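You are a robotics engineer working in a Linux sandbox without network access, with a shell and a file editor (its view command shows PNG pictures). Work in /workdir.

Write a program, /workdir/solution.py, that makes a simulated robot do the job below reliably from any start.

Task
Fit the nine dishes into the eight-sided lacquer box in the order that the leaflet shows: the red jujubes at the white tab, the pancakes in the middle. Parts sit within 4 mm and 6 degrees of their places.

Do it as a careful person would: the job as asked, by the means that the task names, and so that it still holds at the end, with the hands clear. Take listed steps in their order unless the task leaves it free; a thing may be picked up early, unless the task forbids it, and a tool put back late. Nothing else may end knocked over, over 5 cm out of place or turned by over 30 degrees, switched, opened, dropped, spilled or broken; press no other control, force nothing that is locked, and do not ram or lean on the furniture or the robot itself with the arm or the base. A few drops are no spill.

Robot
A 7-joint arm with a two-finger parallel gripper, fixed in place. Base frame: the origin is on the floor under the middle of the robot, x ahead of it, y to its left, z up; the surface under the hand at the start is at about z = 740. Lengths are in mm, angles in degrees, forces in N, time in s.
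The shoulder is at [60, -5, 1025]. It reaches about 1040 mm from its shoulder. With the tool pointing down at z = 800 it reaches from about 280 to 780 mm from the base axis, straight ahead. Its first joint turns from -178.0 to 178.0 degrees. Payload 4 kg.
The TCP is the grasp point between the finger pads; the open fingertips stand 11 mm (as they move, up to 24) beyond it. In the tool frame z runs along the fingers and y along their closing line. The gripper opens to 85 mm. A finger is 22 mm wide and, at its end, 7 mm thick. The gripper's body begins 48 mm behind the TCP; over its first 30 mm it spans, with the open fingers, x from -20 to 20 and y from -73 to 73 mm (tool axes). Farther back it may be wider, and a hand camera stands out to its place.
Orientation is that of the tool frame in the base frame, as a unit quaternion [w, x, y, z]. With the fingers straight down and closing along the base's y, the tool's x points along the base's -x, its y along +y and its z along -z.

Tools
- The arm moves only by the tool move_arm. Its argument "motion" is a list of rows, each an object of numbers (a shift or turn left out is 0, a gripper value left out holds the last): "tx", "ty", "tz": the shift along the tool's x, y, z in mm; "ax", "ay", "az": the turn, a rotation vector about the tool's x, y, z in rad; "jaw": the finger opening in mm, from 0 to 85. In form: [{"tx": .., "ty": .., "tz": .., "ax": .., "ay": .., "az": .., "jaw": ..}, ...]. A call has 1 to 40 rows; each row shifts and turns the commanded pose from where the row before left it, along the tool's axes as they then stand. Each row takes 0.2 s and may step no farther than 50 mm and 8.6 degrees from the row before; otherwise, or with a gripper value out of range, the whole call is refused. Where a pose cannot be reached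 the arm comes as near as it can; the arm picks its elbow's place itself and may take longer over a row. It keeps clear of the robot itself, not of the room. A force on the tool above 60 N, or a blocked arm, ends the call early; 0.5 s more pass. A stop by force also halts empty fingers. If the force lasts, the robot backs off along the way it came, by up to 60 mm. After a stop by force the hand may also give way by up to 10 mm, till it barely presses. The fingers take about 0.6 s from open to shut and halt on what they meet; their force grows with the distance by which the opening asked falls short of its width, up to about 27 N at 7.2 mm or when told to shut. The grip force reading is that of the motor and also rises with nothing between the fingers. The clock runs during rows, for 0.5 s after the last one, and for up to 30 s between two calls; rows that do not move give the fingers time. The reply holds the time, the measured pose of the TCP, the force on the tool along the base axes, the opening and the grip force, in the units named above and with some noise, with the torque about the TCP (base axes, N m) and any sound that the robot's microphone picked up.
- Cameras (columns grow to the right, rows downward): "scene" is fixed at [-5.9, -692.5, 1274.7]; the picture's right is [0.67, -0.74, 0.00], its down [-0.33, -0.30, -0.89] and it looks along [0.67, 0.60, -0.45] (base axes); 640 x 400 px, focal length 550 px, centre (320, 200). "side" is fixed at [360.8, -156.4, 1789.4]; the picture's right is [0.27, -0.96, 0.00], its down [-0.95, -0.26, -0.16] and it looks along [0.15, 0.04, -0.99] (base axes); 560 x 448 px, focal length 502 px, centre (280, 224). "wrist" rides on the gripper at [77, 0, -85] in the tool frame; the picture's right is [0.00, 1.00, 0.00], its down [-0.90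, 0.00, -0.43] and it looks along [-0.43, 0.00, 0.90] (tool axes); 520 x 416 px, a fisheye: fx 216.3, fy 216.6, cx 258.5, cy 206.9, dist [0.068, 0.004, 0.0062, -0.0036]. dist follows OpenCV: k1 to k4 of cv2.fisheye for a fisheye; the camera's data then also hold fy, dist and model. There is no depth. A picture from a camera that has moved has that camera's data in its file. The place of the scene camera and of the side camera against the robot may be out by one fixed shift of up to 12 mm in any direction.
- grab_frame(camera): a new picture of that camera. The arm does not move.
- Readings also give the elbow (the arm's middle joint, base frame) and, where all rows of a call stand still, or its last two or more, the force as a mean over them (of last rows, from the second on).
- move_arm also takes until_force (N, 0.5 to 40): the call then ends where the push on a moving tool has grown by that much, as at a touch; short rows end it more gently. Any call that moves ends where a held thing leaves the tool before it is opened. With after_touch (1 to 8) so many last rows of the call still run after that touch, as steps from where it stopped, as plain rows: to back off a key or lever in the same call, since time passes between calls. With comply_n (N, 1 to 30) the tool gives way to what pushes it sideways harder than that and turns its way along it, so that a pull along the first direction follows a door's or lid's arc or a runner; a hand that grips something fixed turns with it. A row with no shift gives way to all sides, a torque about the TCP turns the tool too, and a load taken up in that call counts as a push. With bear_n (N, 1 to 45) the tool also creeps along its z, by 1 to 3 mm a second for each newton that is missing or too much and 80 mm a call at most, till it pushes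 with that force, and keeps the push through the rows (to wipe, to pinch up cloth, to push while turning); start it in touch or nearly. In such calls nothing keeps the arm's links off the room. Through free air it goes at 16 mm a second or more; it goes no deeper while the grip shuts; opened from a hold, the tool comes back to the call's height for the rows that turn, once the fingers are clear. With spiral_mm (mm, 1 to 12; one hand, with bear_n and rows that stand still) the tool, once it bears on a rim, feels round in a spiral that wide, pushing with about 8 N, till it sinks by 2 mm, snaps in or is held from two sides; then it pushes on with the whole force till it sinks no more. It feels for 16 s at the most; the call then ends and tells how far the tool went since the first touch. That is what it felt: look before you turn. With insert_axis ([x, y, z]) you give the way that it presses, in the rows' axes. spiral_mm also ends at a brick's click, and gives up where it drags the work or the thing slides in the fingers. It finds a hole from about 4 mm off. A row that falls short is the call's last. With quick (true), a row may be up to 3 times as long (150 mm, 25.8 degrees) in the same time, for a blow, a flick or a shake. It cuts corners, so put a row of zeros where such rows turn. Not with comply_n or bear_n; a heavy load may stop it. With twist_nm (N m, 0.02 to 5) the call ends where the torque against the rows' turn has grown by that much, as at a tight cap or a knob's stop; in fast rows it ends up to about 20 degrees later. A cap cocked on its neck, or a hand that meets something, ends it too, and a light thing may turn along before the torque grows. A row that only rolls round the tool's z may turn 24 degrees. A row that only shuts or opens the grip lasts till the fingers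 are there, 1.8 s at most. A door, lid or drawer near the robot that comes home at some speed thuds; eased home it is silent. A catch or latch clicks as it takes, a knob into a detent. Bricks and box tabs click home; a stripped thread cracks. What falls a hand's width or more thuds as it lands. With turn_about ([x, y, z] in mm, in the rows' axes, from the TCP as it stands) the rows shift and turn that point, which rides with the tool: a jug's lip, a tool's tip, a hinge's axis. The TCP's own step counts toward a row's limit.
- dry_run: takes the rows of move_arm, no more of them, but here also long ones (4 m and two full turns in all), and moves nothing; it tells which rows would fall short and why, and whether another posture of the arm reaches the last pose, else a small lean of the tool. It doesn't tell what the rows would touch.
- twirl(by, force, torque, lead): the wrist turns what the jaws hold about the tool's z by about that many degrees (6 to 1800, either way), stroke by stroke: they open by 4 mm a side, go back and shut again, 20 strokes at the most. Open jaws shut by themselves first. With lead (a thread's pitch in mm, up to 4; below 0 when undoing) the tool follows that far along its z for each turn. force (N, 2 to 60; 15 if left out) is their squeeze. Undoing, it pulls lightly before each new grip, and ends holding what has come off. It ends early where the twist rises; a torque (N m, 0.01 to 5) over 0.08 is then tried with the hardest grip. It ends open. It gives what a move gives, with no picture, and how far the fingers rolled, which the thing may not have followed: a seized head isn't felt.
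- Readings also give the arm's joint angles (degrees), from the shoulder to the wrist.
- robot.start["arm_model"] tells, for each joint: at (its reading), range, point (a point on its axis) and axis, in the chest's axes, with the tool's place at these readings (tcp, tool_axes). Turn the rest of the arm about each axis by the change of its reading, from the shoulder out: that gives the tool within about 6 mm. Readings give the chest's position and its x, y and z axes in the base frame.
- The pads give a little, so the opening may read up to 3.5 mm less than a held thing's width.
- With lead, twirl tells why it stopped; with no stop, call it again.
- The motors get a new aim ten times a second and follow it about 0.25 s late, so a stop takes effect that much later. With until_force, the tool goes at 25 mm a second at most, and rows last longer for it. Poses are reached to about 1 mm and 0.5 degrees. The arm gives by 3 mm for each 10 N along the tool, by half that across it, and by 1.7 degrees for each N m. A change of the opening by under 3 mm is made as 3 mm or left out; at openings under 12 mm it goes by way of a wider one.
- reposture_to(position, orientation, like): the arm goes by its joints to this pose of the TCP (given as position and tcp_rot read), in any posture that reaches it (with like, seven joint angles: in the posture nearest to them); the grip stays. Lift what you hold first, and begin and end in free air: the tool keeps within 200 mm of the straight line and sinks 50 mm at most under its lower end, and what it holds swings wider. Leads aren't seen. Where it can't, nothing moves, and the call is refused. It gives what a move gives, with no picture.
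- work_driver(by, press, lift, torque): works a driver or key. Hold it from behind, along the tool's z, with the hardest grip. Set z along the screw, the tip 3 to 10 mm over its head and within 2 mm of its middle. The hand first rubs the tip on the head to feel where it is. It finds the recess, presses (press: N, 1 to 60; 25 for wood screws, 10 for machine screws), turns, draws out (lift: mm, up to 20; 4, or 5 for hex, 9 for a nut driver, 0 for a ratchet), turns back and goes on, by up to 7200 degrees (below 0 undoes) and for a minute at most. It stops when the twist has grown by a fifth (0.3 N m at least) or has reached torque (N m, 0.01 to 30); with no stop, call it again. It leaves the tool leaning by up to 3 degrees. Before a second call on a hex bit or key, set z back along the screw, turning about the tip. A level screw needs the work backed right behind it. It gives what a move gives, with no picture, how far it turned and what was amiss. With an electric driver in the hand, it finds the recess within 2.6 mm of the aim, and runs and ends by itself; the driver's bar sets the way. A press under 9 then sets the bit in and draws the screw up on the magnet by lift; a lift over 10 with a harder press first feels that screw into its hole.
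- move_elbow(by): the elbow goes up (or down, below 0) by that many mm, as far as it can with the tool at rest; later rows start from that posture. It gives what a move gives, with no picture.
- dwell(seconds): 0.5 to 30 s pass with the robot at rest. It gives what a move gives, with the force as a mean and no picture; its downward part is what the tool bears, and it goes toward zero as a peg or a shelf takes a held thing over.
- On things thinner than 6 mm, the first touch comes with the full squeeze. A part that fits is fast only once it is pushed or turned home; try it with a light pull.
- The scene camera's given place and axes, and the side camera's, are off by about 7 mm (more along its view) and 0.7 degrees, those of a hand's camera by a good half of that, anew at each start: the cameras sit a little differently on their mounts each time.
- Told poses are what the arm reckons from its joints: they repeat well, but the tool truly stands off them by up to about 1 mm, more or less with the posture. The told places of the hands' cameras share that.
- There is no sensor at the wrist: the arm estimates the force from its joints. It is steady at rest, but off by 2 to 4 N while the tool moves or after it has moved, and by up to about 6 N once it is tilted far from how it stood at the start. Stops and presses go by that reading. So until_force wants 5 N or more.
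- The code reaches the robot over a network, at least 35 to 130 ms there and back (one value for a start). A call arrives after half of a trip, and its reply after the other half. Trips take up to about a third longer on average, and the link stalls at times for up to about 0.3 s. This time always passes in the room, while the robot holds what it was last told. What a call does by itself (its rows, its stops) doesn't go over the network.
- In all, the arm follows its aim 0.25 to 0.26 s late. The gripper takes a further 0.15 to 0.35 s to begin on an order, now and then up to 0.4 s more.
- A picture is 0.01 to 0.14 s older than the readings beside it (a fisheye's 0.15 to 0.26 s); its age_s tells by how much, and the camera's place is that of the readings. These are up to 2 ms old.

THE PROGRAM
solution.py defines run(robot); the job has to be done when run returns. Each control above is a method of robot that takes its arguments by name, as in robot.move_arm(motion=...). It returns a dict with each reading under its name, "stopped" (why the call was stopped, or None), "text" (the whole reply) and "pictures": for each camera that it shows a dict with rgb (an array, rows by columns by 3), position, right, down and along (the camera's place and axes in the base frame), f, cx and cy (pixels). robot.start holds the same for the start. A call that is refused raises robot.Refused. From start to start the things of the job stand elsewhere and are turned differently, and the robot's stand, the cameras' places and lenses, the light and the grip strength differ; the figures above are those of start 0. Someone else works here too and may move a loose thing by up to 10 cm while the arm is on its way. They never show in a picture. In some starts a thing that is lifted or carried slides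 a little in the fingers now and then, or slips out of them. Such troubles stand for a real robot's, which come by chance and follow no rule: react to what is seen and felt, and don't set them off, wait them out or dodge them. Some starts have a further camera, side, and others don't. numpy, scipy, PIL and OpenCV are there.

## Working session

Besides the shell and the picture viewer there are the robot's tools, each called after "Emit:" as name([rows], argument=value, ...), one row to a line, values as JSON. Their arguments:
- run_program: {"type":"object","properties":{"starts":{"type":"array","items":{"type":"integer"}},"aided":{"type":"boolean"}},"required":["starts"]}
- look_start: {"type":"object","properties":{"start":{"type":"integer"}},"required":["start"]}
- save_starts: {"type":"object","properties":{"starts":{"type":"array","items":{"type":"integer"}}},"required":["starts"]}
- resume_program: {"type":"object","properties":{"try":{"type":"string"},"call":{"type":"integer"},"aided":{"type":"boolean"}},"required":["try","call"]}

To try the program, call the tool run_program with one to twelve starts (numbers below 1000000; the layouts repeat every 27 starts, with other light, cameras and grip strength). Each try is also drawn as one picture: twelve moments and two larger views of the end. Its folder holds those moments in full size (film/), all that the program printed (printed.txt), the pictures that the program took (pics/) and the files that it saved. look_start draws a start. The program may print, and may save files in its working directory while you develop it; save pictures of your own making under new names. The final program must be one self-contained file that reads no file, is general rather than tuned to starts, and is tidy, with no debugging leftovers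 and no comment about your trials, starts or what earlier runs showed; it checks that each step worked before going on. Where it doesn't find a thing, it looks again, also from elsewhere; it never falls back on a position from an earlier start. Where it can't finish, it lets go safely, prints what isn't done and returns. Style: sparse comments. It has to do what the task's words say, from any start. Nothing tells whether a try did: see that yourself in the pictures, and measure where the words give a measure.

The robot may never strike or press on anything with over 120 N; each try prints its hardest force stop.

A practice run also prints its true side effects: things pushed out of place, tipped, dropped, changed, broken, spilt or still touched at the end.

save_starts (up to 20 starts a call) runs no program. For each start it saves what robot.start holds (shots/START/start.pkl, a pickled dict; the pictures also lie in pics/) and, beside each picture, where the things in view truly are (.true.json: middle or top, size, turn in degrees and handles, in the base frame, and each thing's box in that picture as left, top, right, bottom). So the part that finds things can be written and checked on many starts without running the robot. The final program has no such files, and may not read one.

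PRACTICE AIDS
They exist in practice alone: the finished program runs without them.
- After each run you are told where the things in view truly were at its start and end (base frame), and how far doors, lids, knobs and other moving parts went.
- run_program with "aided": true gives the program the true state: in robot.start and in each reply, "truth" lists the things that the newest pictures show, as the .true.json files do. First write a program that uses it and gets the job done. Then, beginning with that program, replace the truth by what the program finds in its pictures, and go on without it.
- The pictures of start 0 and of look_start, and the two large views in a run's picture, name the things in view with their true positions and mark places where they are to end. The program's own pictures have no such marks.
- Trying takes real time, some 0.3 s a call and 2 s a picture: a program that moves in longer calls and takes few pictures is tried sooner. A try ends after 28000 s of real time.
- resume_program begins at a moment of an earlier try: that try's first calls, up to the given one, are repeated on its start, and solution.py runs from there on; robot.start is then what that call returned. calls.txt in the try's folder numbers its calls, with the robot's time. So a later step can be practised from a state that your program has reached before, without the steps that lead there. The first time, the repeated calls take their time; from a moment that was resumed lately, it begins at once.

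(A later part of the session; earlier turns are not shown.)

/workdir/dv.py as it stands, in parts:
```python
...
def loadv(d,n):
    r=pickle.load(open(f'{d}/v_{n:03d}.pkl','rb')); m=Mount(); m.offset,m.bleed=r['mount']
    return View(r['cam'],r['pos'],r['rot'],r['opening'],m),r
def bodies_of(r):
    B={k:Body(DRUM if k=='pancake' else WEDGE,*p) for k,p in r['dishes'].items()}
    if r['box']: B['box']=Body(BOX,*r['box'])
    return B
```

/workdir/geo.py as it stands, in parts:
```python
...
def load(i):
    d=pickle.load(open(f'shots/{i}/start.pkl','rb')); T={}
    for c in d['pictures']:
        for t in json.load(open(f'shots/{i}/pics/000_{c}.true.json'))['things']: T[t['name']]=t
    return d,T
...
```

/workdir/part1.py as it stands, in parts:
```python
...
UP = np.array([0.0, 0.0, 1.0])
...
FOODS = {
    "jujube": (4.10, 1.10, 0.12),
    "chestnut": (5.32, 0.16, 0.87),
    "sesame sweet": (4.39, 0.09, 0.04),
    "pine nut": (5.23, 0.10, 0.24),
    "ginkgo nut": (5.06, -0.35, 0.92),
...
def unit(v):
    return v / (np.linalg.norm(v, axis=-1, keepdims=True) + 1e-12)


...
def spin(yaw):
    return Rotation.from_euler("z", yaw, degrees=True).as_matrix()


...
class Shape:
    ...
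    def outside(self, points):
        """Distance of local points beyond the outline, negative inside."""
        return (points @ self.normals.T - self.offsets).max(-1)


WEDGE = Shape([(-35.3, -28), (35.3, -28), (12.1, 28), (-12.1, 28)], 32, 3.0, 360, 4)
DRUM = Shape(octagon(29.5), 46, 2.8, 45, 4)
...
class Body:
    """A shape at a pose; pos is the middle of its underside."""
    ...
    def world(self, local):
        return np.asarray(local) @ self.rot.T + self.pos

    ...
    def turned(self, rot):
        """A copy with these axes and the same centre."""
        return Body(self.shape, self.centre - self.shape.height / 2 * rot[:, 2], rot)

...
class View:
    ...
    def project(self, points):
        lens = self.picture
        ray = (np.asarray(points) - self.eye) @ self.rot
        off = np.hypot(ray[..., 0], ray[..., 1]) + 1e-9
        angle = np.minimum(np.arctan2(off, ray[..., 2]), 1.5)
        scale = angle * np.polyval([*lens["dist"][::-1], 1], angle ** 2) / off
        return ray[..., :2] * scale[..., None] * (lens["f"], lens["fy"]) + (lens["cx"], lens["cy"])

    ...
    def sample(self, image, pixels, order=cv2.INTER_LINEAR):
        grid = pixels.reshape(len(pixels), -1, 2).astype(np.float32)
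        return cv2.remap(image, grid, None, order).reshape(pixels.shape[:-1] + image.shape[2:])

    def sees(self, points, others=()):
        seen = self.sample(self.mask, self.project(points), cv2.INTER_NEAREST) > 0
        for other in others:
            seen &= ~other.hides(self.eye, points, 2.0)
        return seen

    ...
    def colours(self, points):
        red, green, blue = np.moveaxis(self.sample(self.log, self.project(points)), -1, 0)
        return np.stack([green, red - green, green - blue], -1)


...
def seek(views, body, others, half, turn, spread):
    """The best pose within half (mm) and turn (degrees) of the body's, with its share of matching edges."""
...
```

```bash
cd /workdir && cat part2.py
```

```text
def azimuth(pos):
    return np.degrees(np.arctan2(pos[1] - SHOULDER[1], pos[0] - SHOULDER[0]))


def pointing(yaw, lean=(0, 0)):
    """The tool pointing down at this yaw, then leant by a level rotation vector (degrees)."""
    return Rotation.from_rotvec([*lean, 0], degrees=True).as_matrix() @ spin(yaw) @ np.diag([1.0, -1, -1])


def attitude(pos, rot, wrist=0.0):
    """The yaw and lean of the tool, the yaw unwrapped to suit the last joint's angle."""
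    lean = unit(np.cross(-UP, rot[:, 2])) * np.degrees(np.arccos(np.clip(-rot[2, 2], -1, 1)))
    flat = Rotation.from_rotvec(-lean, degrees=True).as_matrix() @ rot
    middle = azimuth(pos) + wrist
    return np.r_[middle + wrap(np.degrees(np.arctan2(flat[1, 0], flat[0, 0])) - middle), lean[:2]]


def twist(pos, rot):
    return abs(attitude(pos, rot)[0] - azimuth(pos))


def strain(pos, rot):
    """By how much the wrist would lie outside the arm's easy reach."""
    distance = np.linalg.norm(pos - WRIST * rot[..., 2] - SHOULDER, axis=-1)
    return np.maximum(0, np.maximum(distance - 726, 340 - distance))


def fingers(pos, rot, *openings):
    """Points on the outside of both fingers at these openings."""
    profile = ((0, 0), (4, 0), (8, 0), (0, 10), (10, 10), (12, 22), (15, 38), (30, 44))
    points = [(x, side * (opening / 2 + out), finger_reach(opening) - back)
              for opening, x, side, (out, back) in product(openings, (-11, -5, 0, 5, 11), (-1, 1), profile)]
    return np.array(points) @ rot.T + pos


def grips(dish):
    """Ways to hold a dish, in its own frame: cost, closing line, the fingers' direction, pads' middle, width.

    A dish is held by a side and the side or corner opposite; one that has toppled by its base and rim.
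    """
    shape = dish.shape
    if dish.tilt > 50:
        up = unit(dish.rot[2] * (1, 1, 0))
        yield 0, UP, -up, up * ((shape.outline @ up[:2]).max() - 18) + shape.height / 2 * UP, shape.height
        return
    for normal in shape.normals[[0, 1, 3] if shape is WEDGE else [0, 1, 2, 3]]:
        depth = shape.outline @ normal[:2]
        opposite, width = shape.outline[depth < depth.min() + 0.1], np.ptp(depth)
        for cost, below in ((0, 8 if shape is WEDGE else 5), (10, 2)):
            middle = np.r_[opposite.mean(0), shape.height - below] + normal * width / 2
            yield cost + 8 * (len(opposite) == 1), normal, -UP, middle, width


Grasp = namedtuple("Grasp", "pos rot width opening grip")

# The way down into the box: (inward, height) from the dish's place.
DESCENT = {WEDGE: ((-4, HOVER), (-4, 21), (1.2, 21), (1.2, 5)), DRUM: ((0, HOVER), (0, 26), (0, 5))}


class Setback(Exception):
    """A step did not work."""


class Arm:
    def __init__(self, robot):
        self.robot, self.mount = robot, Mount()
        self.note(robot.start)

    def note(self, reply):
        w, x, y, z = reply["tcp_rot"]
        self.pos, self.rot = np.array(reply["position"], float), Rotation.from_quat([x, y, z, w]).as_matrix()
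        self.opening, self.joints = reply["width"], reply["joint angles"]

    def attitude(self):
        return attitude(self.pos, self.rot, self.joints[6])

    def near(self, pos, rot, within):
        return max(np.linalg.norm(self.pos - pos), 80 * abs(self.rot - rot).max()) < within

    def follow(self, path, speed, jaw=None, feel=False):
        """Runs through rows of position, yaw and lean; False if it was stopped on the way."""
        path = np.array([np.r_[self.pos, self.attitude()], *path])
        steps = np.diff(path, axis=0)
        ticks = np.maximum(np.linalg.norm(steps[:, :3], axis=1) / (0.2 * speed),
                           np.linalg.norm(steps[:, 3:], axis=1) / 7)
        ticks = np.r_[0, np.cumsum(ticks + 1e-6)]
        rows, pos, rot = [], self.pos, self.rot
        for tick in np.linspace(0, ticks[-1], int(np.ceil(ticks[-1])) + 1)[1:]:
            aim = np.array([np.interp(tick, ticks, column) for column in path.T])
            turned = pointing(aim[3], aim[4:])
            step = np.r_[(aim[:3] - pos) @ rot, Rotation.from_matrix(rot.T @ turned).as_rotvec()]
            rows.append(dict(zip(("tx", "ty", "tz", "ax", "ay", "az"), step.tolist())))
            pos, rot = aim[:3], turned
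        if jaw is not None:
            rows[0]["jaw"] = float(jaw)
        rows += [{"tx": 0.0}] * (0 if feel else 2)
        for first in range(0, len(rows), 40):
            reply = self.robot.move_arm(motion=rows[first:first + 40], **({"until_force": 7} if feel else {}))
            self.note(reply)
            if reply["stopped"]:
                return False
        return True

    def go(self, pos, rot, speed=200, jaw=None, feel=False):
        return self.follow([np.r_[pos, attitude(pos, rot)]], speed, jaw, feel)

    def slide(self, shift, speed=100, feel=False):
        return self.follow([np.r_[self.pos + shift, self.attitude()]], speed, feel=feel)

    def travel(self, pos, rot, jaw=None):
        """Takes the empty hand to a pose, above everything on the table."""
        if self.pos[2] < TABLE + 90:
            self.slide(UP * (TABLE + 100 - self.pos[2]))
        if not self.go(pos, rot, jaw=jaw):
            raise Setback("the arm was stopped on its way")

    def straighten(self):
        """Brings the elbow back over the hand if it has strayed, so that the wrist keeps its range."""
        if abs(self.joints[2]) > 50 or self.joints[5] < 0:
            heading = azimuth(self.pos)
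            pos, rot = SHOULDER + spin(heading) @ [390, 0, 0], pointing(heading)
            self.travel(pos, rot)
            x, y, z, w = Rotation.from_matrix(rot).as_quat().tolist()
            with suppress(self.robot.Refused):
                self.note(self.robot.reposture_to(position=pos.tolist(), orientation=[w, x, y, z],
                                                  like=[float(heading), 15, 0, 95, 0, 70, 0]))

    def jaws(self, opening):
        self.note(self.robot.move_arm(motion=[{"jaw": float(opening)}, {"tx": 0.0}, {"tx": 0.0}]))

    def look(self):
        picture = self.robot.grab_frame(camera="wrist")["pictures"]["wrist"]
        return View(picture, self.pos, self.rot, self.opening, self.mount)

    def look_at(self, target, distance, yaw=0.0, sideways=0.0, forward=0.0):
        """A picture of the target, with the tool leant as near to the wish as its reach allows."""
        heading, poses = azimuth(target), []
        for lean in range(-15, 46, 3):
            rot = pointing(heading + yaw, (spin(heading) @ [sideways, -lean, 0])[:2])
            pos = target - rot @ [55, 0, distance]
            pos[2] = max(pos[2], TABLE + 100)
            poses.append((100 * strain(pos, rot) + abs(lean - forward), pos, rot))
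        self.travel(*min(poses, key=lambda pose: pose[0])[1:], jaw=85)
        return self.look()


class Job:
    def __init__(self, robot):
        self.arm = Arm(robot)
        self.first = View(robot.start["pictures"]["wrist"], self.arm.pos, self.arm.rot, self.arm.opening,
                          self.arm.mount)
        self.box = self.wood = None
        self.overview = []
        self.colours = {name: np.array(colour) for name, colour in FOODS.items()}
        self.dishes = {}
        self.seated, self.fallen = set(), set()
        self.seatings = dict.fromkeys(FOODS, 0)
        self.grip = self.width = None  # the held dish in the tool's frame, and the opening on it
        self.urgent = []  # dishes to deal with before the next in order
        self.failed = []  # grasps that did not work

    def bodies(self, but=None):
        return [self.box] + [dish for name, dish in self.dishes.items() if name != but]

    def boxed(self):
        return [self.box] + [self.dishes[name] for name in self.seated]

    def place(self, name):
        if name == "pancake":
            return Body(DRUM, self.box.world(BOX_FLOOR * UP), self.box.rot)
        turn = spin(45 * list(FOODS).index(name))
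        return Body(WEDGE, self.box.world(turn @ [0, -RING, BOX_FLOOR]), self.box.rot @ turn)

    def around_box(self, ahead, left, z=TABLE + 30):
        """A point given from the box's middle, as the robot faces it."""
        return spin(azimuth(self.box.pos)) @ [ahead, left, 0] + [*self.box.pos[:2], z]

    # Finding things

    def find_box(self):
        """Finds the box and its tab, and the camera's true seat by views from all round."""
        box = spot_box(self.first)
        for heading in (0, -40, -80, -40, 0, 40, 80, 40, 0):
            if box:
                self.arm.straighten()
                side, middle = np.sign(self.arm.joints[6]) or 1, np.r_[box.pos[:2], TABLE + BOX.height]
                views = [self.arm.look_at(middle, distance, side * yaw, sideways, forward)
                         for distance, yaw, sideways, forward in ((150, 140, 0, 0), (80, 90, 0, 0), (120, 45, 20, 0),
                                                                  (110, 0, 0, 21), (80, -45, 0, 0), (120, -90, -20, 0))]
                box = align(views, self.arm.mount)
                if box and calibrate(views, [box], self.arm.mount) > 0.75 and face_tab(views, box):
                    self.box = box
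                    return views
                self.arm.mount = Mount()
            box = spot_box(self.arm.look_at(spin(heading) @ [560, 0, TABLE], 260))
        raise Setback("the box is not to be seen")

    def identify(self, views):
        """Notes where the loose dishes in the views are; returns their names."""
        names, known = self.waiting(), self.boxed()
        found = [(share, dish, food_colour(facing(views, dish), dish, known))
                 for share, dish in find_dishes(views, known)]
        found = [item for item in found if item[2] is not None]
        costs = np.zeros((len(names), len(found) + len(names)))
        for i, name in enumerate(names):
            for j, (share, dish, colour) in enumerate(found):
                misfit = (dish.shape is DRUM) != (name == "pancake")
                costs[i, j] = unlike(colour, self.colours[name]) ** 2 / 3.5 + 11 * (0.53 - share) + 100 * misfit
                if name in self.dishes:
                    costs[i, j] += np.interp(gap(dish, self.dishes[name]), (8, 12, 110, 160), (-2, 0, 0, 1.5))
        matches = {names[i]: found[j] for i, j in zip(*linear_sum_assignment(costs)) if costs[i, j] < 0}
        for name, (_, dish, colour) in matches.items():
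            if name not in self.dishes:
                self.colours[name] = colour
            self.dishes[name] = dish
        return set(matches)

    def survey(self, ahead):
        return [self.arm.look_at(self.around_box(ahead, left), 190) for left in (-310, -150, 150, 310)]

    def prepare(self):
        self.overview = self.find_box()
        bare = np.array([self.around_box(-150, left, TABLE) for left in range(-60, 61, 10)])
        self.wood = np.median(np.concatenate([view.colours(bare)[view.sees(bare)] for view in self.overview]), 0)
        for name in FOODS:
            self.colours[name] += 0.8 * (self.wood - WOOD) * (0, 1, 1)
        for ahead in (-20, -120, 60):
            views = self.survey(ahead)
            self.overview += views
            calibrate(self.overview, self.bodies(), self.arm.mount)
            self.identify(views)
            if len(self.dishes) == len(FOODS):
                break
        calibrate(self.overview, self.bodies(), self.arm.mount, (3, 2, 1.5, 1.5))

    def search(self, name):
        """Looks for a dish round its last place, then over the whole table."""
        if name in self.dishes:
            last = np.r_[self.dishes[name].pos[:2], TABLE + 40]
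            views = [self.arm.look_at(last + spin(azimuth(last) + side) @ [65, 0, 0], 120)
                     for side in (-60, -135, 135, 60)]
            clues = views, self.dishes[name], self.colours[name], self.bodies(but=name)
            if name not in self.fallen and name in self.identify(views):
                return
            score, dish = find_fallen(*clues)
            if score < 0.6:
                score, dish = max((score, dish), find_toppled(*clues), key=lambda result: result[0])
            if score > 0.42:
                self.dishes[name] = dish
                return
        if not any(name in self.identify(self.survey(ahead)) for ahead in (-20, -140, 60)):
            raise Setback("it is not to be seen")

    def track_box(self, view, others):
        """Follows small shifts of the box: with the dishes in it, then for its turn by its own edges."""
        box, *dishes = [body.copy() for body in self.boxed()]
        share = fit([view], [box, *dishes], others, (2, 2, 0.3, 0.05, 0.05, 1), (4, 3, 2, 1.5))
        if share > 0.45:
            fit([view], [box], dishes + others, (0.2, 0.2, 0.1, 0.05, 0.05, 1), (2, 1.5, 1.5))
            self.set_box(box)
        return share > 0.45

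    def set_box(self, box):
        self.box = Body(BOX, [*box.pos[:2], TABLE], spin(box.yaw))
        self.dishes.update({name: self.place(name) for name in self.seated})

    def tolerance(self, name):
        """Well inside the 4 mm allowed, and wider for a dish that has been put right before."""
        return min(2 + 0.5 * self.seatings[name], 3.5)

    def lies_right(self, name, views):
        """Whether the dish fits the views in its place, and hardly better anywhere near it."""
        place, others = self.place(name), self.bodies(but=name)
        dish = place.copy()
        share = fit(views, [dish], others, (1.5, 1.5, 0.5, 0.1, 0.1, 2), (2, 1.5, 1.5))
        best, rival = seek(views, place, others, 6, 7.5, (3, 3, 0.5, 0.1, 0.1, 6))
        if best > share + 0.15:
            share, dish = best, rival
        colour = food_colour(views, place, others)
        return (share > 0.33 and close(dish, place, self.tolerance(name), 5)
                and colour is not None and np.linalg.norm((colour - self.colours[name])[1:]) < 0.6)

    def inspect(self):
        """Finds the box anew and checks every dish in it."""
        for ahead in (0, -90):
            views = [self.arm.look_at(self.around_box(ahead, left), 130) for left in (-70, 70)]
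            if all(self.track_box(view, []) for view in views):
                break
            box = spot_box(self.arm.look_at(self.around_box(ahead, 0), 220), 0.45)
            if box:
                views = [self.arm.look_at(box.top, 130, yaw) for yaw in (-70, 70)]
                if fit(views, [box], [], (8, 8, 0.3, 0.05, 0.05, 4)) > 0.35 and face_tab(views, box):
                    self.set_box(box)
                    break
        else:
            raise Setback("the box is not to be seen")
        self.seated = {name for name in self.seated if self.lies_right(name, views)}

    # Handling

    def held(self):
        return Body(self.grip.shape, self.arm.pos + self.arm.rot @ self.grip.pos, self.arm.rot @ self.grip.rot)

    def hand_for(self, pos, rot):
        """The tool's pose that brings the held dish to this pose."""
        tool = rot @ self.grip.rot.T
        return pos - tool @ self.grip.pos, tool

    def plan_grasp(self, name):
< truncated lines 312-320 >
...ch * rot[:, 2]
                if strain(pos, rot) or strain(pos + 35 * UP, rot) or (pos + rot @ CAMERA)[2] < TABLE + 95:
                    continue
                twists = [twist(pos, rot)] + [twist(place.pos, place.rot @ seat)] * (dish.shape is WEDGE)
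                awkward = (pitch / 10) ** 2 + (roll / 3) ** 2 + max(max(twists) - 150, 0) / 10 + sum(twists) / 1000
                failed = sum(np.linalg.norm(pos - p) < 20 and abs(rot - r).max() < 0.25 for p, r in self.failed)
                grip = Body(dish.shape, reach * UP - seat.T @ middle, seat.T)
                options.append((cost + awkward + 4 * failed, pos, rot, width, grip))
        least, best = np.inf, None
        for cost, pos, rot, width, grip in sorted(options, key=lambda option: option[0]):
            if cost > least:
                break
            for slack in (18, 13, 9, 6):
                points = fingers(pos, rot, width + slack, width + 6)
                room = min(slack / 2, points[:, 2].min() - TRAY - 4, *(body.clearance(points) for body in others))
                total = cost + 10 * max(4 - room, 0) + (9 - room) / 10
                if total < least:
                    least, best = total, Grasp(pos, rot, width, width + slack, grip)
        if not best:
            raise Setback("it lies out of reach")
        return best

    def sight(self, name):
        """Measures a dish by two close views, ending above it; False if it isn't where it was."""
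        grasp, others = self.plan_grasp(name), self.bodies(but=name)
        above = grasp.pos - 65 * grasp.rot[:, 2]
        aside = [above + side * 70 * unit(grasp.rot[:, 1] * (1, 1, 0)) + 25 * UP for side in (-1, 1)]
        views = []
        for point in (min(aside, key=lambda point: np.linalg.norm(point - SHOULDER)), above):
            self.arm.travel(point, grasp.rot, jaw=grasp.opening)
            views.append(self.arm.look())
        share, dish = seek(views, self.dishes[name], others, 8, 15, (4, 4, 4, 3, 3, 6))
        if share < 0.5 or min(fit([view], [dish.copy()], others, [0.3] * 6, (2, 1.5)) for view in views) < 0.4:
            return False
        upright = dish.turned(spin(dish.yaw))
        if dish.tilt < 10 and fit(views, [upright], others, (2, 2, 2, 0.05, 0.05, 2), (3, 2, 1.5)) > share - 0.08:
            dish = upright
            if gap(dish, self.box) < 70 and dish.pos[2] < TABLE + BOX_FLOOR + 6:
                dish.pos[2] = TABLE + BOX_FLOOR
        fit(views[1:], [dish], others, (1, 1, 0.1, 0.05, 0.05, 1), (2, 1.5))
        self.dishes[name] = dish
        return True

    def locate(self, name):
        if name not in self.dishes or name in self.fallen or not self.sight(name):
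            self.search(name)
            if not self.sight(name):
                raise Setback("it could not be measured")

    def pick(self, name):
        pos, rot, width, opening, grip = self.plan_grasp(name)
        points = fingers(pos, rot, opening, width + 6)
        blocking = [other for other, dish in self.dishes.items() if other != name and dish.clearance(points) < 0.5]
        if blocking:
            self.urgent += [name, blocking[-1]]
            raise Setback("another dish is in the fingers' way")
        self.failed.append((pos, rot))
        back = 28 * rot[:, 2]
        self.arm.go(pos - back, rot, 100, jaw=opening)
        if fit([self.arm.look()], [self.dishes[name].copy()], self.bodies(but=name), [1] * 6, (2, 1.5)) < 0.3:
            raise Setback("it has been moved")
        if not (self.arm.near(pos - back, rot, 5) and self.arm.go(pos, rot, 25, feel=True)
                and self.arm.near(pos, rot, 2.5)):
            self.arm.slide(-back)
            self.miss(name, "the fingers did not get round it")
        if np.linalg.norm(self.arm.pos - pos) > 0.7:
            self.arm.go(pos, rot, 25)
        self.arm.jaws(0)
        if abs(self.arm.opening - width) > 3.5:
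            self.let_go(opening)
            self.miss(name, "the grip missed")
        self.grip, self.width = grip, self.arm.opening
        self.fallen.discard(name)
        self.arm.slide((TRAY_RIM - TRAY + HEADROOM) * UP, 60)
        if not self.see_hold(name, self.arm.look()) and self.held().tilt < 50:
            self.arm.go(pos, rot, 20, feel=True)
            self.let_go(opening)
            self.fallen.add(name)
            raise Setback("it sat badly in the fingers")
        self.failed.pop()

    def miss(self, name, reason):
        """Gives up a grasp, which may have shifted the box if that is near."""
        if gap(self.dishes[name], self.box) < 140:
            self.inspect()
        raise Setback(reason)

    def check_hold(self, name):
        self.dishes[name] = self.held()
        if self.arm.opening < self.width - 4:
            self.grip = None
            self.fallen.add(name)
            self.urgent.append(name)
            raise Setback("it slipped out")

    def see_hold(self, name, view):
        """Measures how the dish sits in the fingers."""
        self.check_hold(name)
        dish, rot = self.held(), self.arm.rot
        shifts = np.array([x * rot[:, 0] - z * UP for x in range(-4, 5) for z in range(-4, 15)])
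        dish.pos += shifts[agreement([view], dish, [], shifts).argmax()]
        if fit([view], [dish], [], (1.5, 0.3, 3, 0.2, 1, 0.2), (3, 2, 1.5, 1.5), rot) < 0.4:
            return False
        self.grip = Body(dish.shape, (dish.pos - self.arm.pos) @ rot, rot.T @ dish.rot)
        return True

    def let_go(self, opening):
        self.arm.jaws(opening)
        self.grip = None
        self.arm.slide(-50 * self.arm.rot[:, 2])

    def carry(self, name, pos, rot):
        """Takes the held dish to a pose, low, and round rather than over the other things."""
        start, shape = self.held().pos, self.grip.shape
        t = np.linspace(0, 1, 41)[:, None]
        attitudes = self.arm.attitude() * (1 - t) + attitude(*self.hand_for(pos, rot)) * t
        tools = np.array([pointing(row[0], row[1:]) for row in attitudes])
        pulls = [0 * UP] + [spin(angle)[:, 0] * size for angle in range(0, 360, 45) for size in (120, 260)]
        curves = np.array([start * (1 - t) ** 3 + 3 * (start + a) * t * (1 - t) ** 2
                           + 3 * (pos + b) * t ** 2 * (1 - t) + pos * t ** 3 for a in pulls for b in pulls]) * (1, 1, 0)
        foot = shape.points[shape.kinds < LIP][::4]
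        feet = curves[:, :, None] + np.einsum("tij,pj->tpi", tools @ self.grip.rot, foot)
        heights = np.full(curves.shape[:2], np.clip(start[2], TRAY_RIM + HEADROOM, TABLE + BOX_FLOOR + HOVER))
        for body in self.bodies(but=name):
            beside = body.shape.outside((feet - body.top * (1, 1, 0)) @ spin(body.yaw)).min(-1)
            heights = np.maximum(heights, np.select([beside < -2, beside < 12], body.highest + np.r_[HEADROOM, 12]))
        lengths = np.linalg.norm(np.diff(curves, axis=1, prepend=curves[:, :1]), axis=2)
        hands = curves + heights[..., None] * UP - tools @ self.grip.pos
        depth = curves @ spin(azimuth(self.box.pos))[:, 0]
        astray = np.maximum(depth - depth[0, [0, -1]].max() - 5, 0) + strain(hands, tools)
        best = ((lengths * (1 + (heights - heights.min()) / 4)).sum(1) + 30 * astray.sum(1)).argmin()
        need = heights[best] + start[2] - self.held().lowest
        need[[0, -1]] = np.maximum(need[[0, -1]], (start[2], pos[2]))
        along = np.cumsum(lengths[best])
        height = (need - 0.7 * np.maximum(abs(along[:, None] - along) - 12, 0)).max(1)
        path = np.c_[curves[best] + height[:, None] * UP - tools @ self.grip.pos, attitudes]
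        arrived = height[0] < start[2] + 4 or self.arm.follow(path[:1], 80)
        arrived = arrived and self.arm.follow(path, 130)
        self.check_hold(name)
        if not (arrived and self.arm.near(path[-1, :3], tools[-1], 20)):
            raise Setback("the arm was stopped on its way")

    def steer(self, name, pos, rot, speed):
        """Moves the held dish gently; False if it touched something."""
        free = self.arm.go(*self.hand_for(pos, rot), speed, feel=True)
        self.check_hold(name)
        return free

    def resting(self, spot):
        """The held dish standing on the spot; a toppled one leant so far over that it will sink upright."""
        dish = self.held()
        if abs(self.grip.rot[1, 2]) < 0.7:
            return Body(dish.shape, spot, spin(dish.yaw))
        lean = spin(azimuth(spot))[:2, 0] * -52 * np.sign(self.grip.rot[1, 2])
        dish = Body(dish.shape, spot, pointing(azimuth(spot), lean) @ self.grip.rot)
        dish.pos[2] += spot[2] - dish.lowest
        return dish

    def free_spot(self, others):
        """The held dish's pose on a flat, bare spot nearby, where it can be taken from straight above."""
        start = self.held().pos
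        disc = np.mgrid[-56:57:4, -56:57:4, 0:1].reshape(3, -1).T
        disc = disc[np.linalg.norm(disc, axis=1) < 58]
        spots = [self.around_box(ahead, left, TRAY) for ahead in range(-240, 21, 20) for left in range(-360, 361, 20)]
        spots.sort(key=lambda spot: np.linalg.norm(spot - start) - 2 * min(np.linalg.norm(spot - self.box.pos), 260))
        for spot in spots:
            rest = self.resting(spot)
            if strain(*self.hand_for(rest.pos + HEADROOM * UP, rest.rot)) or strain(spot + 110 * UP, pointing(0)):
                continue
            if any(np.linalg.norm((spot - body.pos)[:2]) < body.shape.radius + 75 for body in others):
                continue
            views = [view for view in self.overview if unit(view.eye - spot)[2] > 0.75 and view.sees(spot + disc).all()]
            if views and np.median([self.roughness(view, spot + disc) for view in views]) < 1:
                return rest
        raise Setback("there is no free spot to set it down")

    def roughness(self, view, points):
        """Below 1 where the points show plain table or tray."""
        edges = np.hypot(*(view.sample(slope, view.project(points))[:, 1] for slope in view.slopes))
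        return max(np.percentile(edges, 99) / 0.45, abs(np.median(view.colours(points)[:, 0]) - self.wood[0]) / 0.7)

    def set_aside(self, name):
        others = self.bodies(but=name)
        while True:
            rest = self.free_spot(others)
            self.carry(name, rest.pos + HEADROOM * UP, rest.rot)
            self.steer(name, rest.pos - 12 * UP, rest.rot, 15)
            if self.held().lowest < TRAY + 14:
                break
            others.append(rest)
            self.arm.slide(HEADROOM * UP, 60)
        self.dishes[name] = Body(rest.shape, [*rest.pos[:2], TABLE + 2], spin(rest.yaw))
        if rest.tilt > 10:
            self.fallen.add(name)
        self.let_go(self.arm.opening + 18)

    def goal(self, name):
        """The held dish's place, the pancakes turned the shortest way."""
        place = self.place(name)
        if place.shape is DRUM:
            turn = azimuth(place.pos) - azimuth(self.arm.pos) + self.held().yaw
            place.rot = spin(turn + wrap(place.yaw - turn, 45))
        return place

    def can_seat(self, name):
        goal = self.goal(name)
        pos, rot = self.hand_for(goal.pos, goal.rot)
        points = fingers(pos, rot, self.arm.opening + 2)
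        return rot[2, 2] < -0.99 and all(body.clearance(points) > 0 for body in self.boxed())

    def seat(self, name):
        """Lowers the held dish into its place: a wedge first outward of it, where its sides have play."""
        goal = self.goal(name)
        self.carry(name, goal.pos + HOVER * UP, goal.rot)
        for nudge in ((0, 0), (0, 1), (1.5, 0), (-1.5, 0), (0, -1.5)):
            view = self.arm.look()
            self.see_hold(name, view)
            if not self.track_box(view, [self.held()]):
                raise Setback("the box is not where it was")
            goal = self.goal(name)
            stops = [goal.world([*nudge, 0]) + goal.rot @ [0, inward, height] for inward, height in DESCENT[goal.shape]]
            if all(self.steer(name, stop, goal.rot, 20) for stop in stops):
                if self.steer(name, goal.pos + 3 * UP, goal.rot, 10):
                    self.steer(name, goal.pos - 7 * UP, goal.rot, 10)
            if abs(self.held().pos[2] - goal.pos[2]) > 3:
                self.see_hold(name, self.arm.look())
            if abs(self.held().pos[2] - goal.pos[2]) <= 3:
                self.let_go(self.arm.opening + 8)
                return
            self.arm.slide((goal.pos[2] + HOVER - self.held().pos[2]) * UP, 50)
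        raise Setback("it does not go down into its place")

    def waiting(self):
        return [name for name in FOODS if name not in self.seated]

    def settle(self, name):
        self.seated.add(name)
        self.seatings[name] += 1
        self.fallen.discard(name)
        self.dishes[name] = self.place(name)

    def handle(self, name):
        """Takes a dish and seats it if its turn has come and the grasp allows; else sets it aside."""
        due, fell = name == self.waiting()[0], name in self.fallen
        self.seated.discard(name)
        self.arm.straighten()
        self.locate(name)
        if due and close(self.dishes[name], self.place(name), self.tolerance(name), 3):
            self.settle(name)
            if fell:
                self.inspect()
            return
        if "pancake" in self.seated:
            self.urgent += [name, "pancake"]
            raise Setback("the pancakes have to come out first")
        self.pick(name)
        if not due or not self.can_seat(name):
            self.set_aside(name)
            return
        self.seat(name)
        self.settle(name)
        self.arm.slide(35 * UP)
        view = self.arm.look()
        if not (self.track_box(view, []) and self.lies_right(name, [view]) and self.waiting()):
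            self.inspect()

    def work(self):
        self.prepare()
        tries, name = dict.fromkeys(FOODS, 0), None
        while self.waiting():
            if not self.grip:
                name = self.urgent.pop() if self.urgent else self.waiting()[0]
            tries[name] += 1
            if tries[name] > (15 if self.grip else 13):
                raise Setback(f"the {name} dish would not go in")
            try:
                if self.grip:
                    self.set_aside(name)
                    self.inspect()
                else:
                    self.handle(name)
            except Setback as setback:
                print(f"{name}: {setback}")

    def withdraw(self):
        if self.grip:
            self.arm.slide((TABLE - 5 - self.held().pos[2]) * UP, 15, feel=True)
            self.let_go(self.arm.opening + 8)
        self.arm.slide(max(TABLE + 180 - self.arm.pos[2], 0) * UP)


def run(robot):
    job = Job(robot)
    try:
        job.work()
    except (Setback, robot.Refused) as reason:
        print(f"Stopped: {reason}")
    job.withdraw()
    missing = job.waiting()
    print("Not in the box: " + ", ".join(missing) if missing else "All nine dishes are in the box.")
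```

```bash
cd /workdir && cat dv.py t19.py debug.py inject.py sm.sh mkres.py stop1.py; sed -n 308,324p part2.py; ls runs | tail -40 | tr '\n' ' '
```

```text
from dev import *
def loadv(d,n):
    r=pickle.load(open(f'{d}/v_{n:03d}.pkl','rb')); m=Mount(); m.offset,m.bleed=r['mount']
    return View(r['cam'],r['pos'],r['rot'],r['opening'],m),r
def bodies_of(r):
    B={k:Body(DRUM if k=='pancake' else WEDGE,*p) for k,p in r['dishes'].items()}
    if r['box']: B['box']=Body(BOX,*r['box'])
    return B
import time,sys,re,glob
from dv import *
np.set_printoptions(precision=1,suppress=True)
jobs=[]
for f in sorted(glob.glob('runs/*/printed.txt')):
    for m in re.finditer(r'^(FALLEN) ([a-z ]+) (\d+) \d+ s (\S+) .*true \((\[.*?\]), (\S+), (\d+)\)',open(f).read(),re.M):
        jobs.append((f[:-12],m.group(2),int(m.group(3)),float(m.group(4)),eval(m.group(5)),int(m.group(7))))
print(len(jobs))
def one(j):
    d,name,n0,sc,c,t=j
    try:
        V=[]
        for n in range(n0,n0+4): v,r=loadv(d,n); V.append(v)
    except Exception as e: return None
    B=bodies_of(r); last=B.pop(name); others=list(B.values()); col=r['colours'][name]
    s1,b1=find_fallen(V,last,col,others); t0=time.time()
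    s2,b2=find_toppled(V,last,col,others) if s1<0.6 else (0,last)
    return f"{d[5:]} {name} {n0} tilt {t} was {sc:.2f} | fallen {s1:.2f} e{np.linalg.norm(b1.centre-c):.0f} | toppled {s2:.2f} e{np.linalg.norm(b2.centre-c):.0f} t{b2.tilt:.0f} {time.time()-t0:.0f}s"
sel=[j for j in jobs if (j[3]<0.62 or j[5]>40) and not (j[0].endswith('026_start133') and j[2]>110)]
print(len(sel))
from multiprocessing import Pool
import os
cv2.setNumThreads(1)
with Pool(os.cpu_count()) as p:
    for o in p.imap(one,sel): print(o,flush=True)


import pickle as _pk, time as _tm
np.set_printoptions(precision=1, suppress=True, linewidth=220)
_S = {'n': 0, 'job': None, 't': 0, 'truth': {}}
def _b(b): return 'None' if b is None else f"{b.pos} y{b.yaw:.1f} t{b.tilt:.1f}"
def _wrap(cls, fn, show):
    f = getattr(cls, fn)
    def g(self, *a, **k):
        r = f(self, *a, **k); show(self, r, *a, **k); return r
    setattr(cls, fn, g)
def _note(self, r, reply):
    _S['t'] = reply['time_s']; _S['reply'] = reply
    for t in reply.get('truth') or []: _S['truth'][t['name']] = t
_wrap(Arm, 'note', _note)
def _follow(self, r, path, speed, jaw=None, feel=False):
    e = np.r_[self.pos, self.attitude()] - path[-1]; R = _S['reply']
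    print(f"   mv t{_S['t']:.0f} {np.array(path[-1])} err{e} F{np.array(R['wrist_force'])} w{R['width']} j{np.round(R['joint angles']).astype(int)[[2,3,6]]}", 'feel' * feel, (R['stopped'] or '')[:70], *[l for l in R['text'].split('\n') if 'sound' in l.lower()])
_wrap(Arm, 'follow', _follow)
_wrap(Arm, 'jaws', lambda s, r, o: print('   jaws', round(o), s.opening, _S['reply']['grasp_force']))
def _look(self, v):
    _S['n'] += 1; v.n = _S['n']; j = _S['job']; print('   look', _S['n'])
    _pk.dump(dict(cam=v.picture, pos=v.tool_pos, rot=v.tool_rot, opening=v.opening, mount=(self.mount.offset.copy(), self.mount.bleed), truth=dict(_S['truth']),
                  box=j.box and (j.box.pos, j.box.rot), dishes={k: (d.pos, d.rot) for k, d in j.dishes.items()}, seated=set(j.seated), colours=dict(j.colours)), open(f"v_{_S['n']:03d}.pkl", 'wb'))
_wrap(Arm, 'look', _look)
_wrap(Job, '__init__', lambda s, r, robot: _S.update(job=s))
_wrap(Job, 'prepare', lambda s, r: print('PREP', s.arm.mount.offset[:3], np.degrees(s.arm.mount.offset[3:]).round(2).tolist(), round(s.arm.mount.bleed, 2), 'box', _b(s.box), 'wood', s.wood.astype(float).round(2).tolist()))
_wrap(Job, 'identify', lambda s, r, v: print('IDENT', [x.n for x in v], *[f"\n      {k} {_b(s.dishes[k])} {s.colours[k].astype(float).round(2).tolist()}" for k in FOODS if k in r]))
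_wrap(Job, 'sight', lambda s, r, n: print('SIGHT', n, r, _b(s.dishes[n])))
_wrap(Job, 'plan_grasp', lambda s, r, n: print('  plan', n, r.pos, attitude(r.pos, r.rot), 'tw', round(twist(r.pos, r.rot)), 'open', round(r.opening)))
_wrap(Job, 'see_hold', lambda s, r, n, v: print('HOLD', n, r, s.grip.pos, round(float(np.degrees(np.arcsin(s.grip.rot[0, 2]))), 1), 'at', _b(s.held())))
_wrap(Job, 'track_box', lambda s, r, v, o: print('BOX', r, _b(s.box)))
_wrap(Job, 'lies_right', lambda s, r, n, v: print('LIES', n, r))
_wrap(Job, 'can_seat', lambda s, r, n: print('CAN', n, r))
_wrap(Job, 'free_spot', lambda s, r, n: print('SPOT', _b(r)))
_wrap(Job, 'inspect', lambda s, r: print('INSPECT', len(s.seated)))
_fit, _seek, _fd, _cal, _tab, _fc = fit, seek, find_dishes, calibrate, face_tab, food_colour
def fit(*a, **k):
    r = _fit(*a, **k)
    if not _S.get('q'): print(f'     fit {r:.2f}', _b(a[1][0]))
    return r
def seek(*a):
    q = _S.get('q'); _S['q'] = 1; r = _seek(*a); _S['q'] = q
    if not q: print(f'     seek {r[0]:.2f} d', a[1].local(r[1].pos), f'{wrap(r[1].yaw - a[1].yaw):.1f} tilt {r[1].tilt:.1f}')
    return r
def find_dishes(*a, **k):
    _S['q'] = 1; t = _tm.time(); r = _fd(*a, **k); _S['q'] = 0
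    print('  found', round(_tm.time() - t), 's', [(round(float(s), 2), 'WD'[d.shape is DRUM], *d.pos.round().astype(int).tolist()) for s, d in r]); return r
def _finder(f, tag):
    def g(views, last, *a):
        _S['q'] = 1; t = _tm.time(); sc, r = f(views, last, *a); _S['q'] = 0
        n = [k for k, d in _S['job'].dishes.items() if d is last][0]; T = _S['truth'].get(n + ' dish')
        print(tag, n, views[0].n, round(_tm.time() - t), 's', f"{sc:.2f} {r.centre} y{r.yaw:.0f} t{r.tilt:.0f}", 'true', T and (T['centre'], T['yaw'], T['tilt'])); return sc, r
    return g
find_fallen, find_toppled = _finder(find_fallen, 'FALLEN'), _finder(find_toppled, 'TOPPLED')
def calibrate(*a):
    r = _cal(*a); print('  cal', round(r, 2)); return r
def food_colour(*a):
    r = _fc(*a)
    if not _S.get('q'): print('     col', None if r is None else r.astype(float).round(2).tolist())
    return r
_run = run
def run(robot):
    import traceback
    try: _run(robot)
    except Exception: print('CRASH', traceback.format_exc())
    T = _S['truth']
    if T:
        if _S['job'].box is not None:
            _S['job'].arm.look_at(_S['job'].box.top, 150); _S['job'].arm.slide(UP)
        t = T['eight-sided lacquer box']; R = spin(t['yaw']); c = np.array(t['centre']) + R @ [0, 8, 0]; E = []
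        for k, n in enumerate(FOODS):
            d = T[n + ' dish']; Q = R @ spin(45 * k); p = c + Q @ [0, -59 * (k < 8), 15 if k < 8 else 22]
            E.append((np.linalg.norm(d['centre'] - p), abs(wrap(d['yaw'] - t['yaw'] - 45 * k, 360 if k < 8 else 45)), d['tilt']))
        E = np.array(E); print('RESULT', 'OK' if E[:, 0].max() < 3.5 and E[:, 1:].max() < 5 else 'FAIL', E.max(0), E[:, 0])
    print('END', _S['t'], _S['n']); print(' ' * 1930, '.')

_run2 = run
def run(robot):
    rng = np.random.default_rng(int(abs(robot.start['position'][0]) * 1000 + robot.start['pictures']['wrist']['rgb'].sum()) % 2 ** 31)
    class Proxy:
        start, Refused = robot.start, robot.Refused
        def reposture_to(self, **k): return robot.reposture_to(**k)
        drops = 0
        def grab_frame(self, **k): return robot.grab_frame(**k)
        def move_arm(self, motion, **k):
            job = _S['job']
            if job.grip and self.drops < 9 and 'jaw' not in motion[0]:
                moving = [i for i, r in enumerate(motion) if 'tz' in r]
                p = 0.02 if 'until_force' not in k else 0.03
                hit = [i for i in moving if rng.random() < p]
                if hit and job.held().pos[2] > 765:
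                    i = max(hit[0] - 2, 0); self.drops += 1
                    rows = [dict(r) for r in motion[:i + 4]]; rows[i]['jaw'] = job.arm.opening + 8
                    r = robot.move_arm(motion=rows, **k)
                    r = robot.move_arm(motion=[{'jaw': 0.0}, {'tx': 0.0}])
                    print('INJECT', np.array(r['position']) - [*job.box.pos[:2], 0], r['width'])
                    r['stopped'] = 'injected: the held thing left the tool'
                    return r
            return robot.move_arm(motion=motion, **k)
    _run2(Proxy())
#!/bin/bash
# summary of runs
for d in "$@"; do echo "== $d"; grep -E "^(TOPPLED|FALLEN|INJECT|SPOT|INSPECT|SIGHT .* False|LIES .* False|HOLD .* False|BOX False|[a-z ]+:|Stopped|CRASH|RESULT|END|Not in|All nine)|row.*left the tool|sound|blocked|above 60" $d/printed.txt | cut -c1-${W:-170} | head -${N:-40}; done
# usage: mkres.py rundir viewno name  -> res.py ; prints the call to resume from
import sys,pickle,zlib,base64,numpy as np
d,n,name=sys.argv[1],int(sys.argv[2]),sys.argv[3]
def ld(k): return pickle.load(open(f'{d}/v_{k:03d}.pkl','rb'))
r=ld(n); ov=[]
import cv2
for k in range(1,11):
    q=ld(k); c=dict(q['cam']); c['rgb']=cv2.imencode('.jpg',c['rgb'],[1,92])[1].tobytes(); ov.append((c,q['pos'],q['rot'],q['opening']))
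st={k:r[k] for k in ('mount','box','dishes','seated','colours')}; st['ov']=ov
blob=base64.b64encode(pickle.dumps(st)).decode()
open('res.py','w').write(f'''
def _prep(self):
    import base64
    st = _pk.loads(base64.b64decode("{blob}"))
    m = self.arm.mount; m.offset, m.bleed = st['mount']; self.box = Body(BOX, *st['box']); self.seated = set(st['seated']); self.colours = st['colours']
    self.dishes = {{k: Body(DRUM if k == 'pancake' else WEDGE, *p) for k, p in st['dishes'].items()}}
    for c, *a in st['ov']:
        c['rgb'] = cv2.imdecode(np.frombuffer(c['rgb'], np.uint8), 1); self.overview.append(View(c, *a, m))
    self.wood = WOOD
    if "{name}" in FOODS: self.fallen.add("{name}"); self.urgent.append("{name}")
Job.prepare = _prep
''')
g=[l.split()[0] for l in open(d+'/calls.txt') if 'grab_frame' in l]
print('resume at call',g[n-1])

_h = Job.handle
def _handle(self, name):
    n = len(self.seated); _h(self, name)
    if len(self.seated) > n: raise RuntimeError('enough')
Job.handle = _handle
        tool = rot @ self.grip.rot.T
        return pos - tool @ self.grip.pos, tool

    def plan_grasp(self, name):
        """The easiest grasp of a dish that has not failed yet."""
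        dish, place, others = self.dishes[name], self.place(name), self.bodies(but=name)
        options = []
        for (cost, across, along, middle, width), side in product(grips(dish), (-1, 1)):
            axes, reach = np.c_[side * np.cross(across, along), side * across, along], finger_reach(width) - 7
            for pitch, roll in product(range(-40, 41, 5), range(-14, 15, 2)):
                seat = axes @ Rotation.from_euler("y", pitch, degrees=True).as_matrix()
                rot = dish.rot @ axes @ Rotation.from_euler("XY", (roll, pitch), degrees=True).as_matrix()
                pos = dish.world(middle) - reach * rot[:, 2]
                if strain(pos, rot) or strain(pos + 35 * UP, rot) or (pos + rot @ CAMERA)[2] < TABLE + 95:
                    continue
                twists = [twist(pos, rot)] + [twist(place.pos, place.rot @ seat)] * (dish.shape is WEDGE)
                awkward = (pitch / 10) ** 2 + (roll / 3) ** 2 + max(max(twists) - 150, 0) / 10 + sum(twists) / 1000
025_start125 025_start126 025_start2011 025_start3023 025_start4057 025_start5099 026_start128 026_start129 026_start130 026_start131 026_start132 026_start133 026_start134 026_start137 027_start133 028_start133 029_start135 029_start136 029_start138 029_start139 029_start140 029_start141 029_start142 029_start143 030_start135 030_start136 030_start139 030_start142 031_start135 031_start136 031_start139 031_start142 032_start144 032_start145 032_start146 032_start147 032_start148 032_start149 032_start150 032_start151 
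```

```bash
cd /workdir && cat > t23.py <<'EOF'
import glob,sys,os
from dv import *
np.set_printoptions(precision=2,suppress=True,linewidth=200)
def true_body(t,shape,flip=False):
    R=spin(t['yaw'])
    return Body(shape,np.array(t['centre'])-shape.height/2*UP,R)
def texture(view,dish,others,depth):
    shape=dish.shape
    local=np.mgrid[-30:31:3,-30:31:3,shape.height-depth:shape.height-depth+1].reshape(3,-1).T
    pts=dish.world(local[shape.outside(local)<-8])
    seen=view.sees(pts,others)
    if seen.mean()<0.4: return None
    pts=pts[seen]
    ring=np.array([dish.rot@[3*np.cos(a),3*np.sin(a),0] for a in np.arange(6)*np.pi/3])
    red=view.sample(view.log,view.project(pts))[:,0]
    around=view.sample(view.log,view.project(pts[:,None]+ring))[...,0]
    return np.median(abs(red-around.mean(1))), np.median(abs(around[:,:3]+around[:,3:]-2*red[:,None]).max(1))/2, np.median(view.colours(pts),0)
def one(d):
    out=[]
    for f in sorted(glob.glob(d+'/v_*.pkl'))[::3]:
        n=int(f[-7:-4]); r=pickle.load(open(f,'rb'))
        if n<11 or not r['truth']: continue
        v=None
        for name in FOODS:
            t=r['truth'].get(name+' dish')
            if not t or t['centre'][2]>785: continue
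            if name!='jujube' and t['tilt']<160: continue
            if 5<t['tilt']<160: continue
            if v is None: v,_=loadv(d,n)
            B=bodies_of(r); B.pop(name,None)
            b=true_body(t,DRUM if name=='pancake' else WEDGE)
            if t['tilt']>160: 
                b=max((seek([v],b.turned(spin(y)@b.rot),list(B.values()),4,7,(3,3,3,5,5,5)) for y in (0,180)),key=lambda x:x[0])[1]
            if unit(v.eye-b.top)[2]<0.6: continue
            x=texture(v,b,list(B.values()),3)
            if x: out.append((d,n,name,t['tilt']>160,np.linalg.norm(v.eye-b.top),x[0],x[1],x[2]))
    return out
from multiprocessing import Pool
cv2.setNumThreads(1)
ds=sorted(glob.glob('runs/02[4569]_*')+glob.glob('runs/032_*'))
with Pool(os.cpu_count()) as p: R=sum(p.map(one,ds),[])
pickle.dump(R,open('tex.pkl','wb'))
for flip in (False,True):
    for lo,hi in ((0,150),(150,230),(230,300),(300,500)):
        X=np.array([(r[5],r[6]) for r in R if r[3]==flip and lo<=r[4]<hi])
        if len(X): print(flip,lo,hi,len(X),(100*np.percentile(X,[0,1,5,50,95,99,100],axis=0)).T.round(1).tolist())
for flip in (False,True):
    print(flip,np.percentile([r[7] for r in R if r[3]==flip],[1,25,50,75,99],axis=0).T)
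EOF
nproc; time python3 t23.py
```

```text
2
False 0 150 62 [[5.7, 5.9, 6.3, 7.4, 9.1, 14.6, 15.1], [10.6, 10.7, 11.7, 13.6, 16.4, 26.9, 27.2]]
False 150 230 436 [[0.2, 0.4, 3.0, 4.6, 6.9, 8.0, 9.2], [0.4, 0.7, 6.1, 8.6, 12.9, 14.8, 17.6]]
False 230 300 262 [[0.1, 0.2, 2.6, 3.8, 5.8, 6.8, 7.9], [0.1, 0.4, 5.3, 7.4, 10.3, 11.2, 12.4]]
False 300 500 127 [[0.2, 0.2, 1.3, 2.6, 4.9, 5.5, 6.3], [0.3, 0.3, 2.6, 5.4, 9.4, 10.6, 11.6]]
True 0 150 2 [[1.4, 1.4, 1.4, 1.6, 1.7, 1.7, 1.7], [2.4, 2.4, 2.5, 3.0, 3.5, 3.5, 3.5]]
True 150 230 29 [[0.3, 0.3, 0.3, 0.6, 0.8, 1.1, 1.2], [0.6, 0.6, 0.6, 1.2, 1.5, 2.1, 2.3]]
True 230 300 28 [[0.2, 0.2, 0.2, 0.3, 0.5, 0.6, 0.6], [0.3, 0.3, 0.4, 0.5, 1.0, 1.1, 1.1]]
True 300 500 31 [[0.2, 0.2, 0.2, 0.3, 0.4, 0.4, 0.4], [0.4, 0.4, 0.4, 0.5, 0.7, 0.8, 0.8]]
False [[3.04 3.92 4.09 4.21 4.42]
 [0.68 1.08 1.12 1.16 1.36]
 [0.04 0.11 0.13 0.16 0.36]]
True [[ 3.03  3.74  3.82  4.    5.55]
 [-0.05  1.2   1.33  1.39  1.46]
 [-0.01  0.14  0.24  0.26  0.36]]
real	0m20.495s
user	0m28.401s
sys	0m7.510s
```

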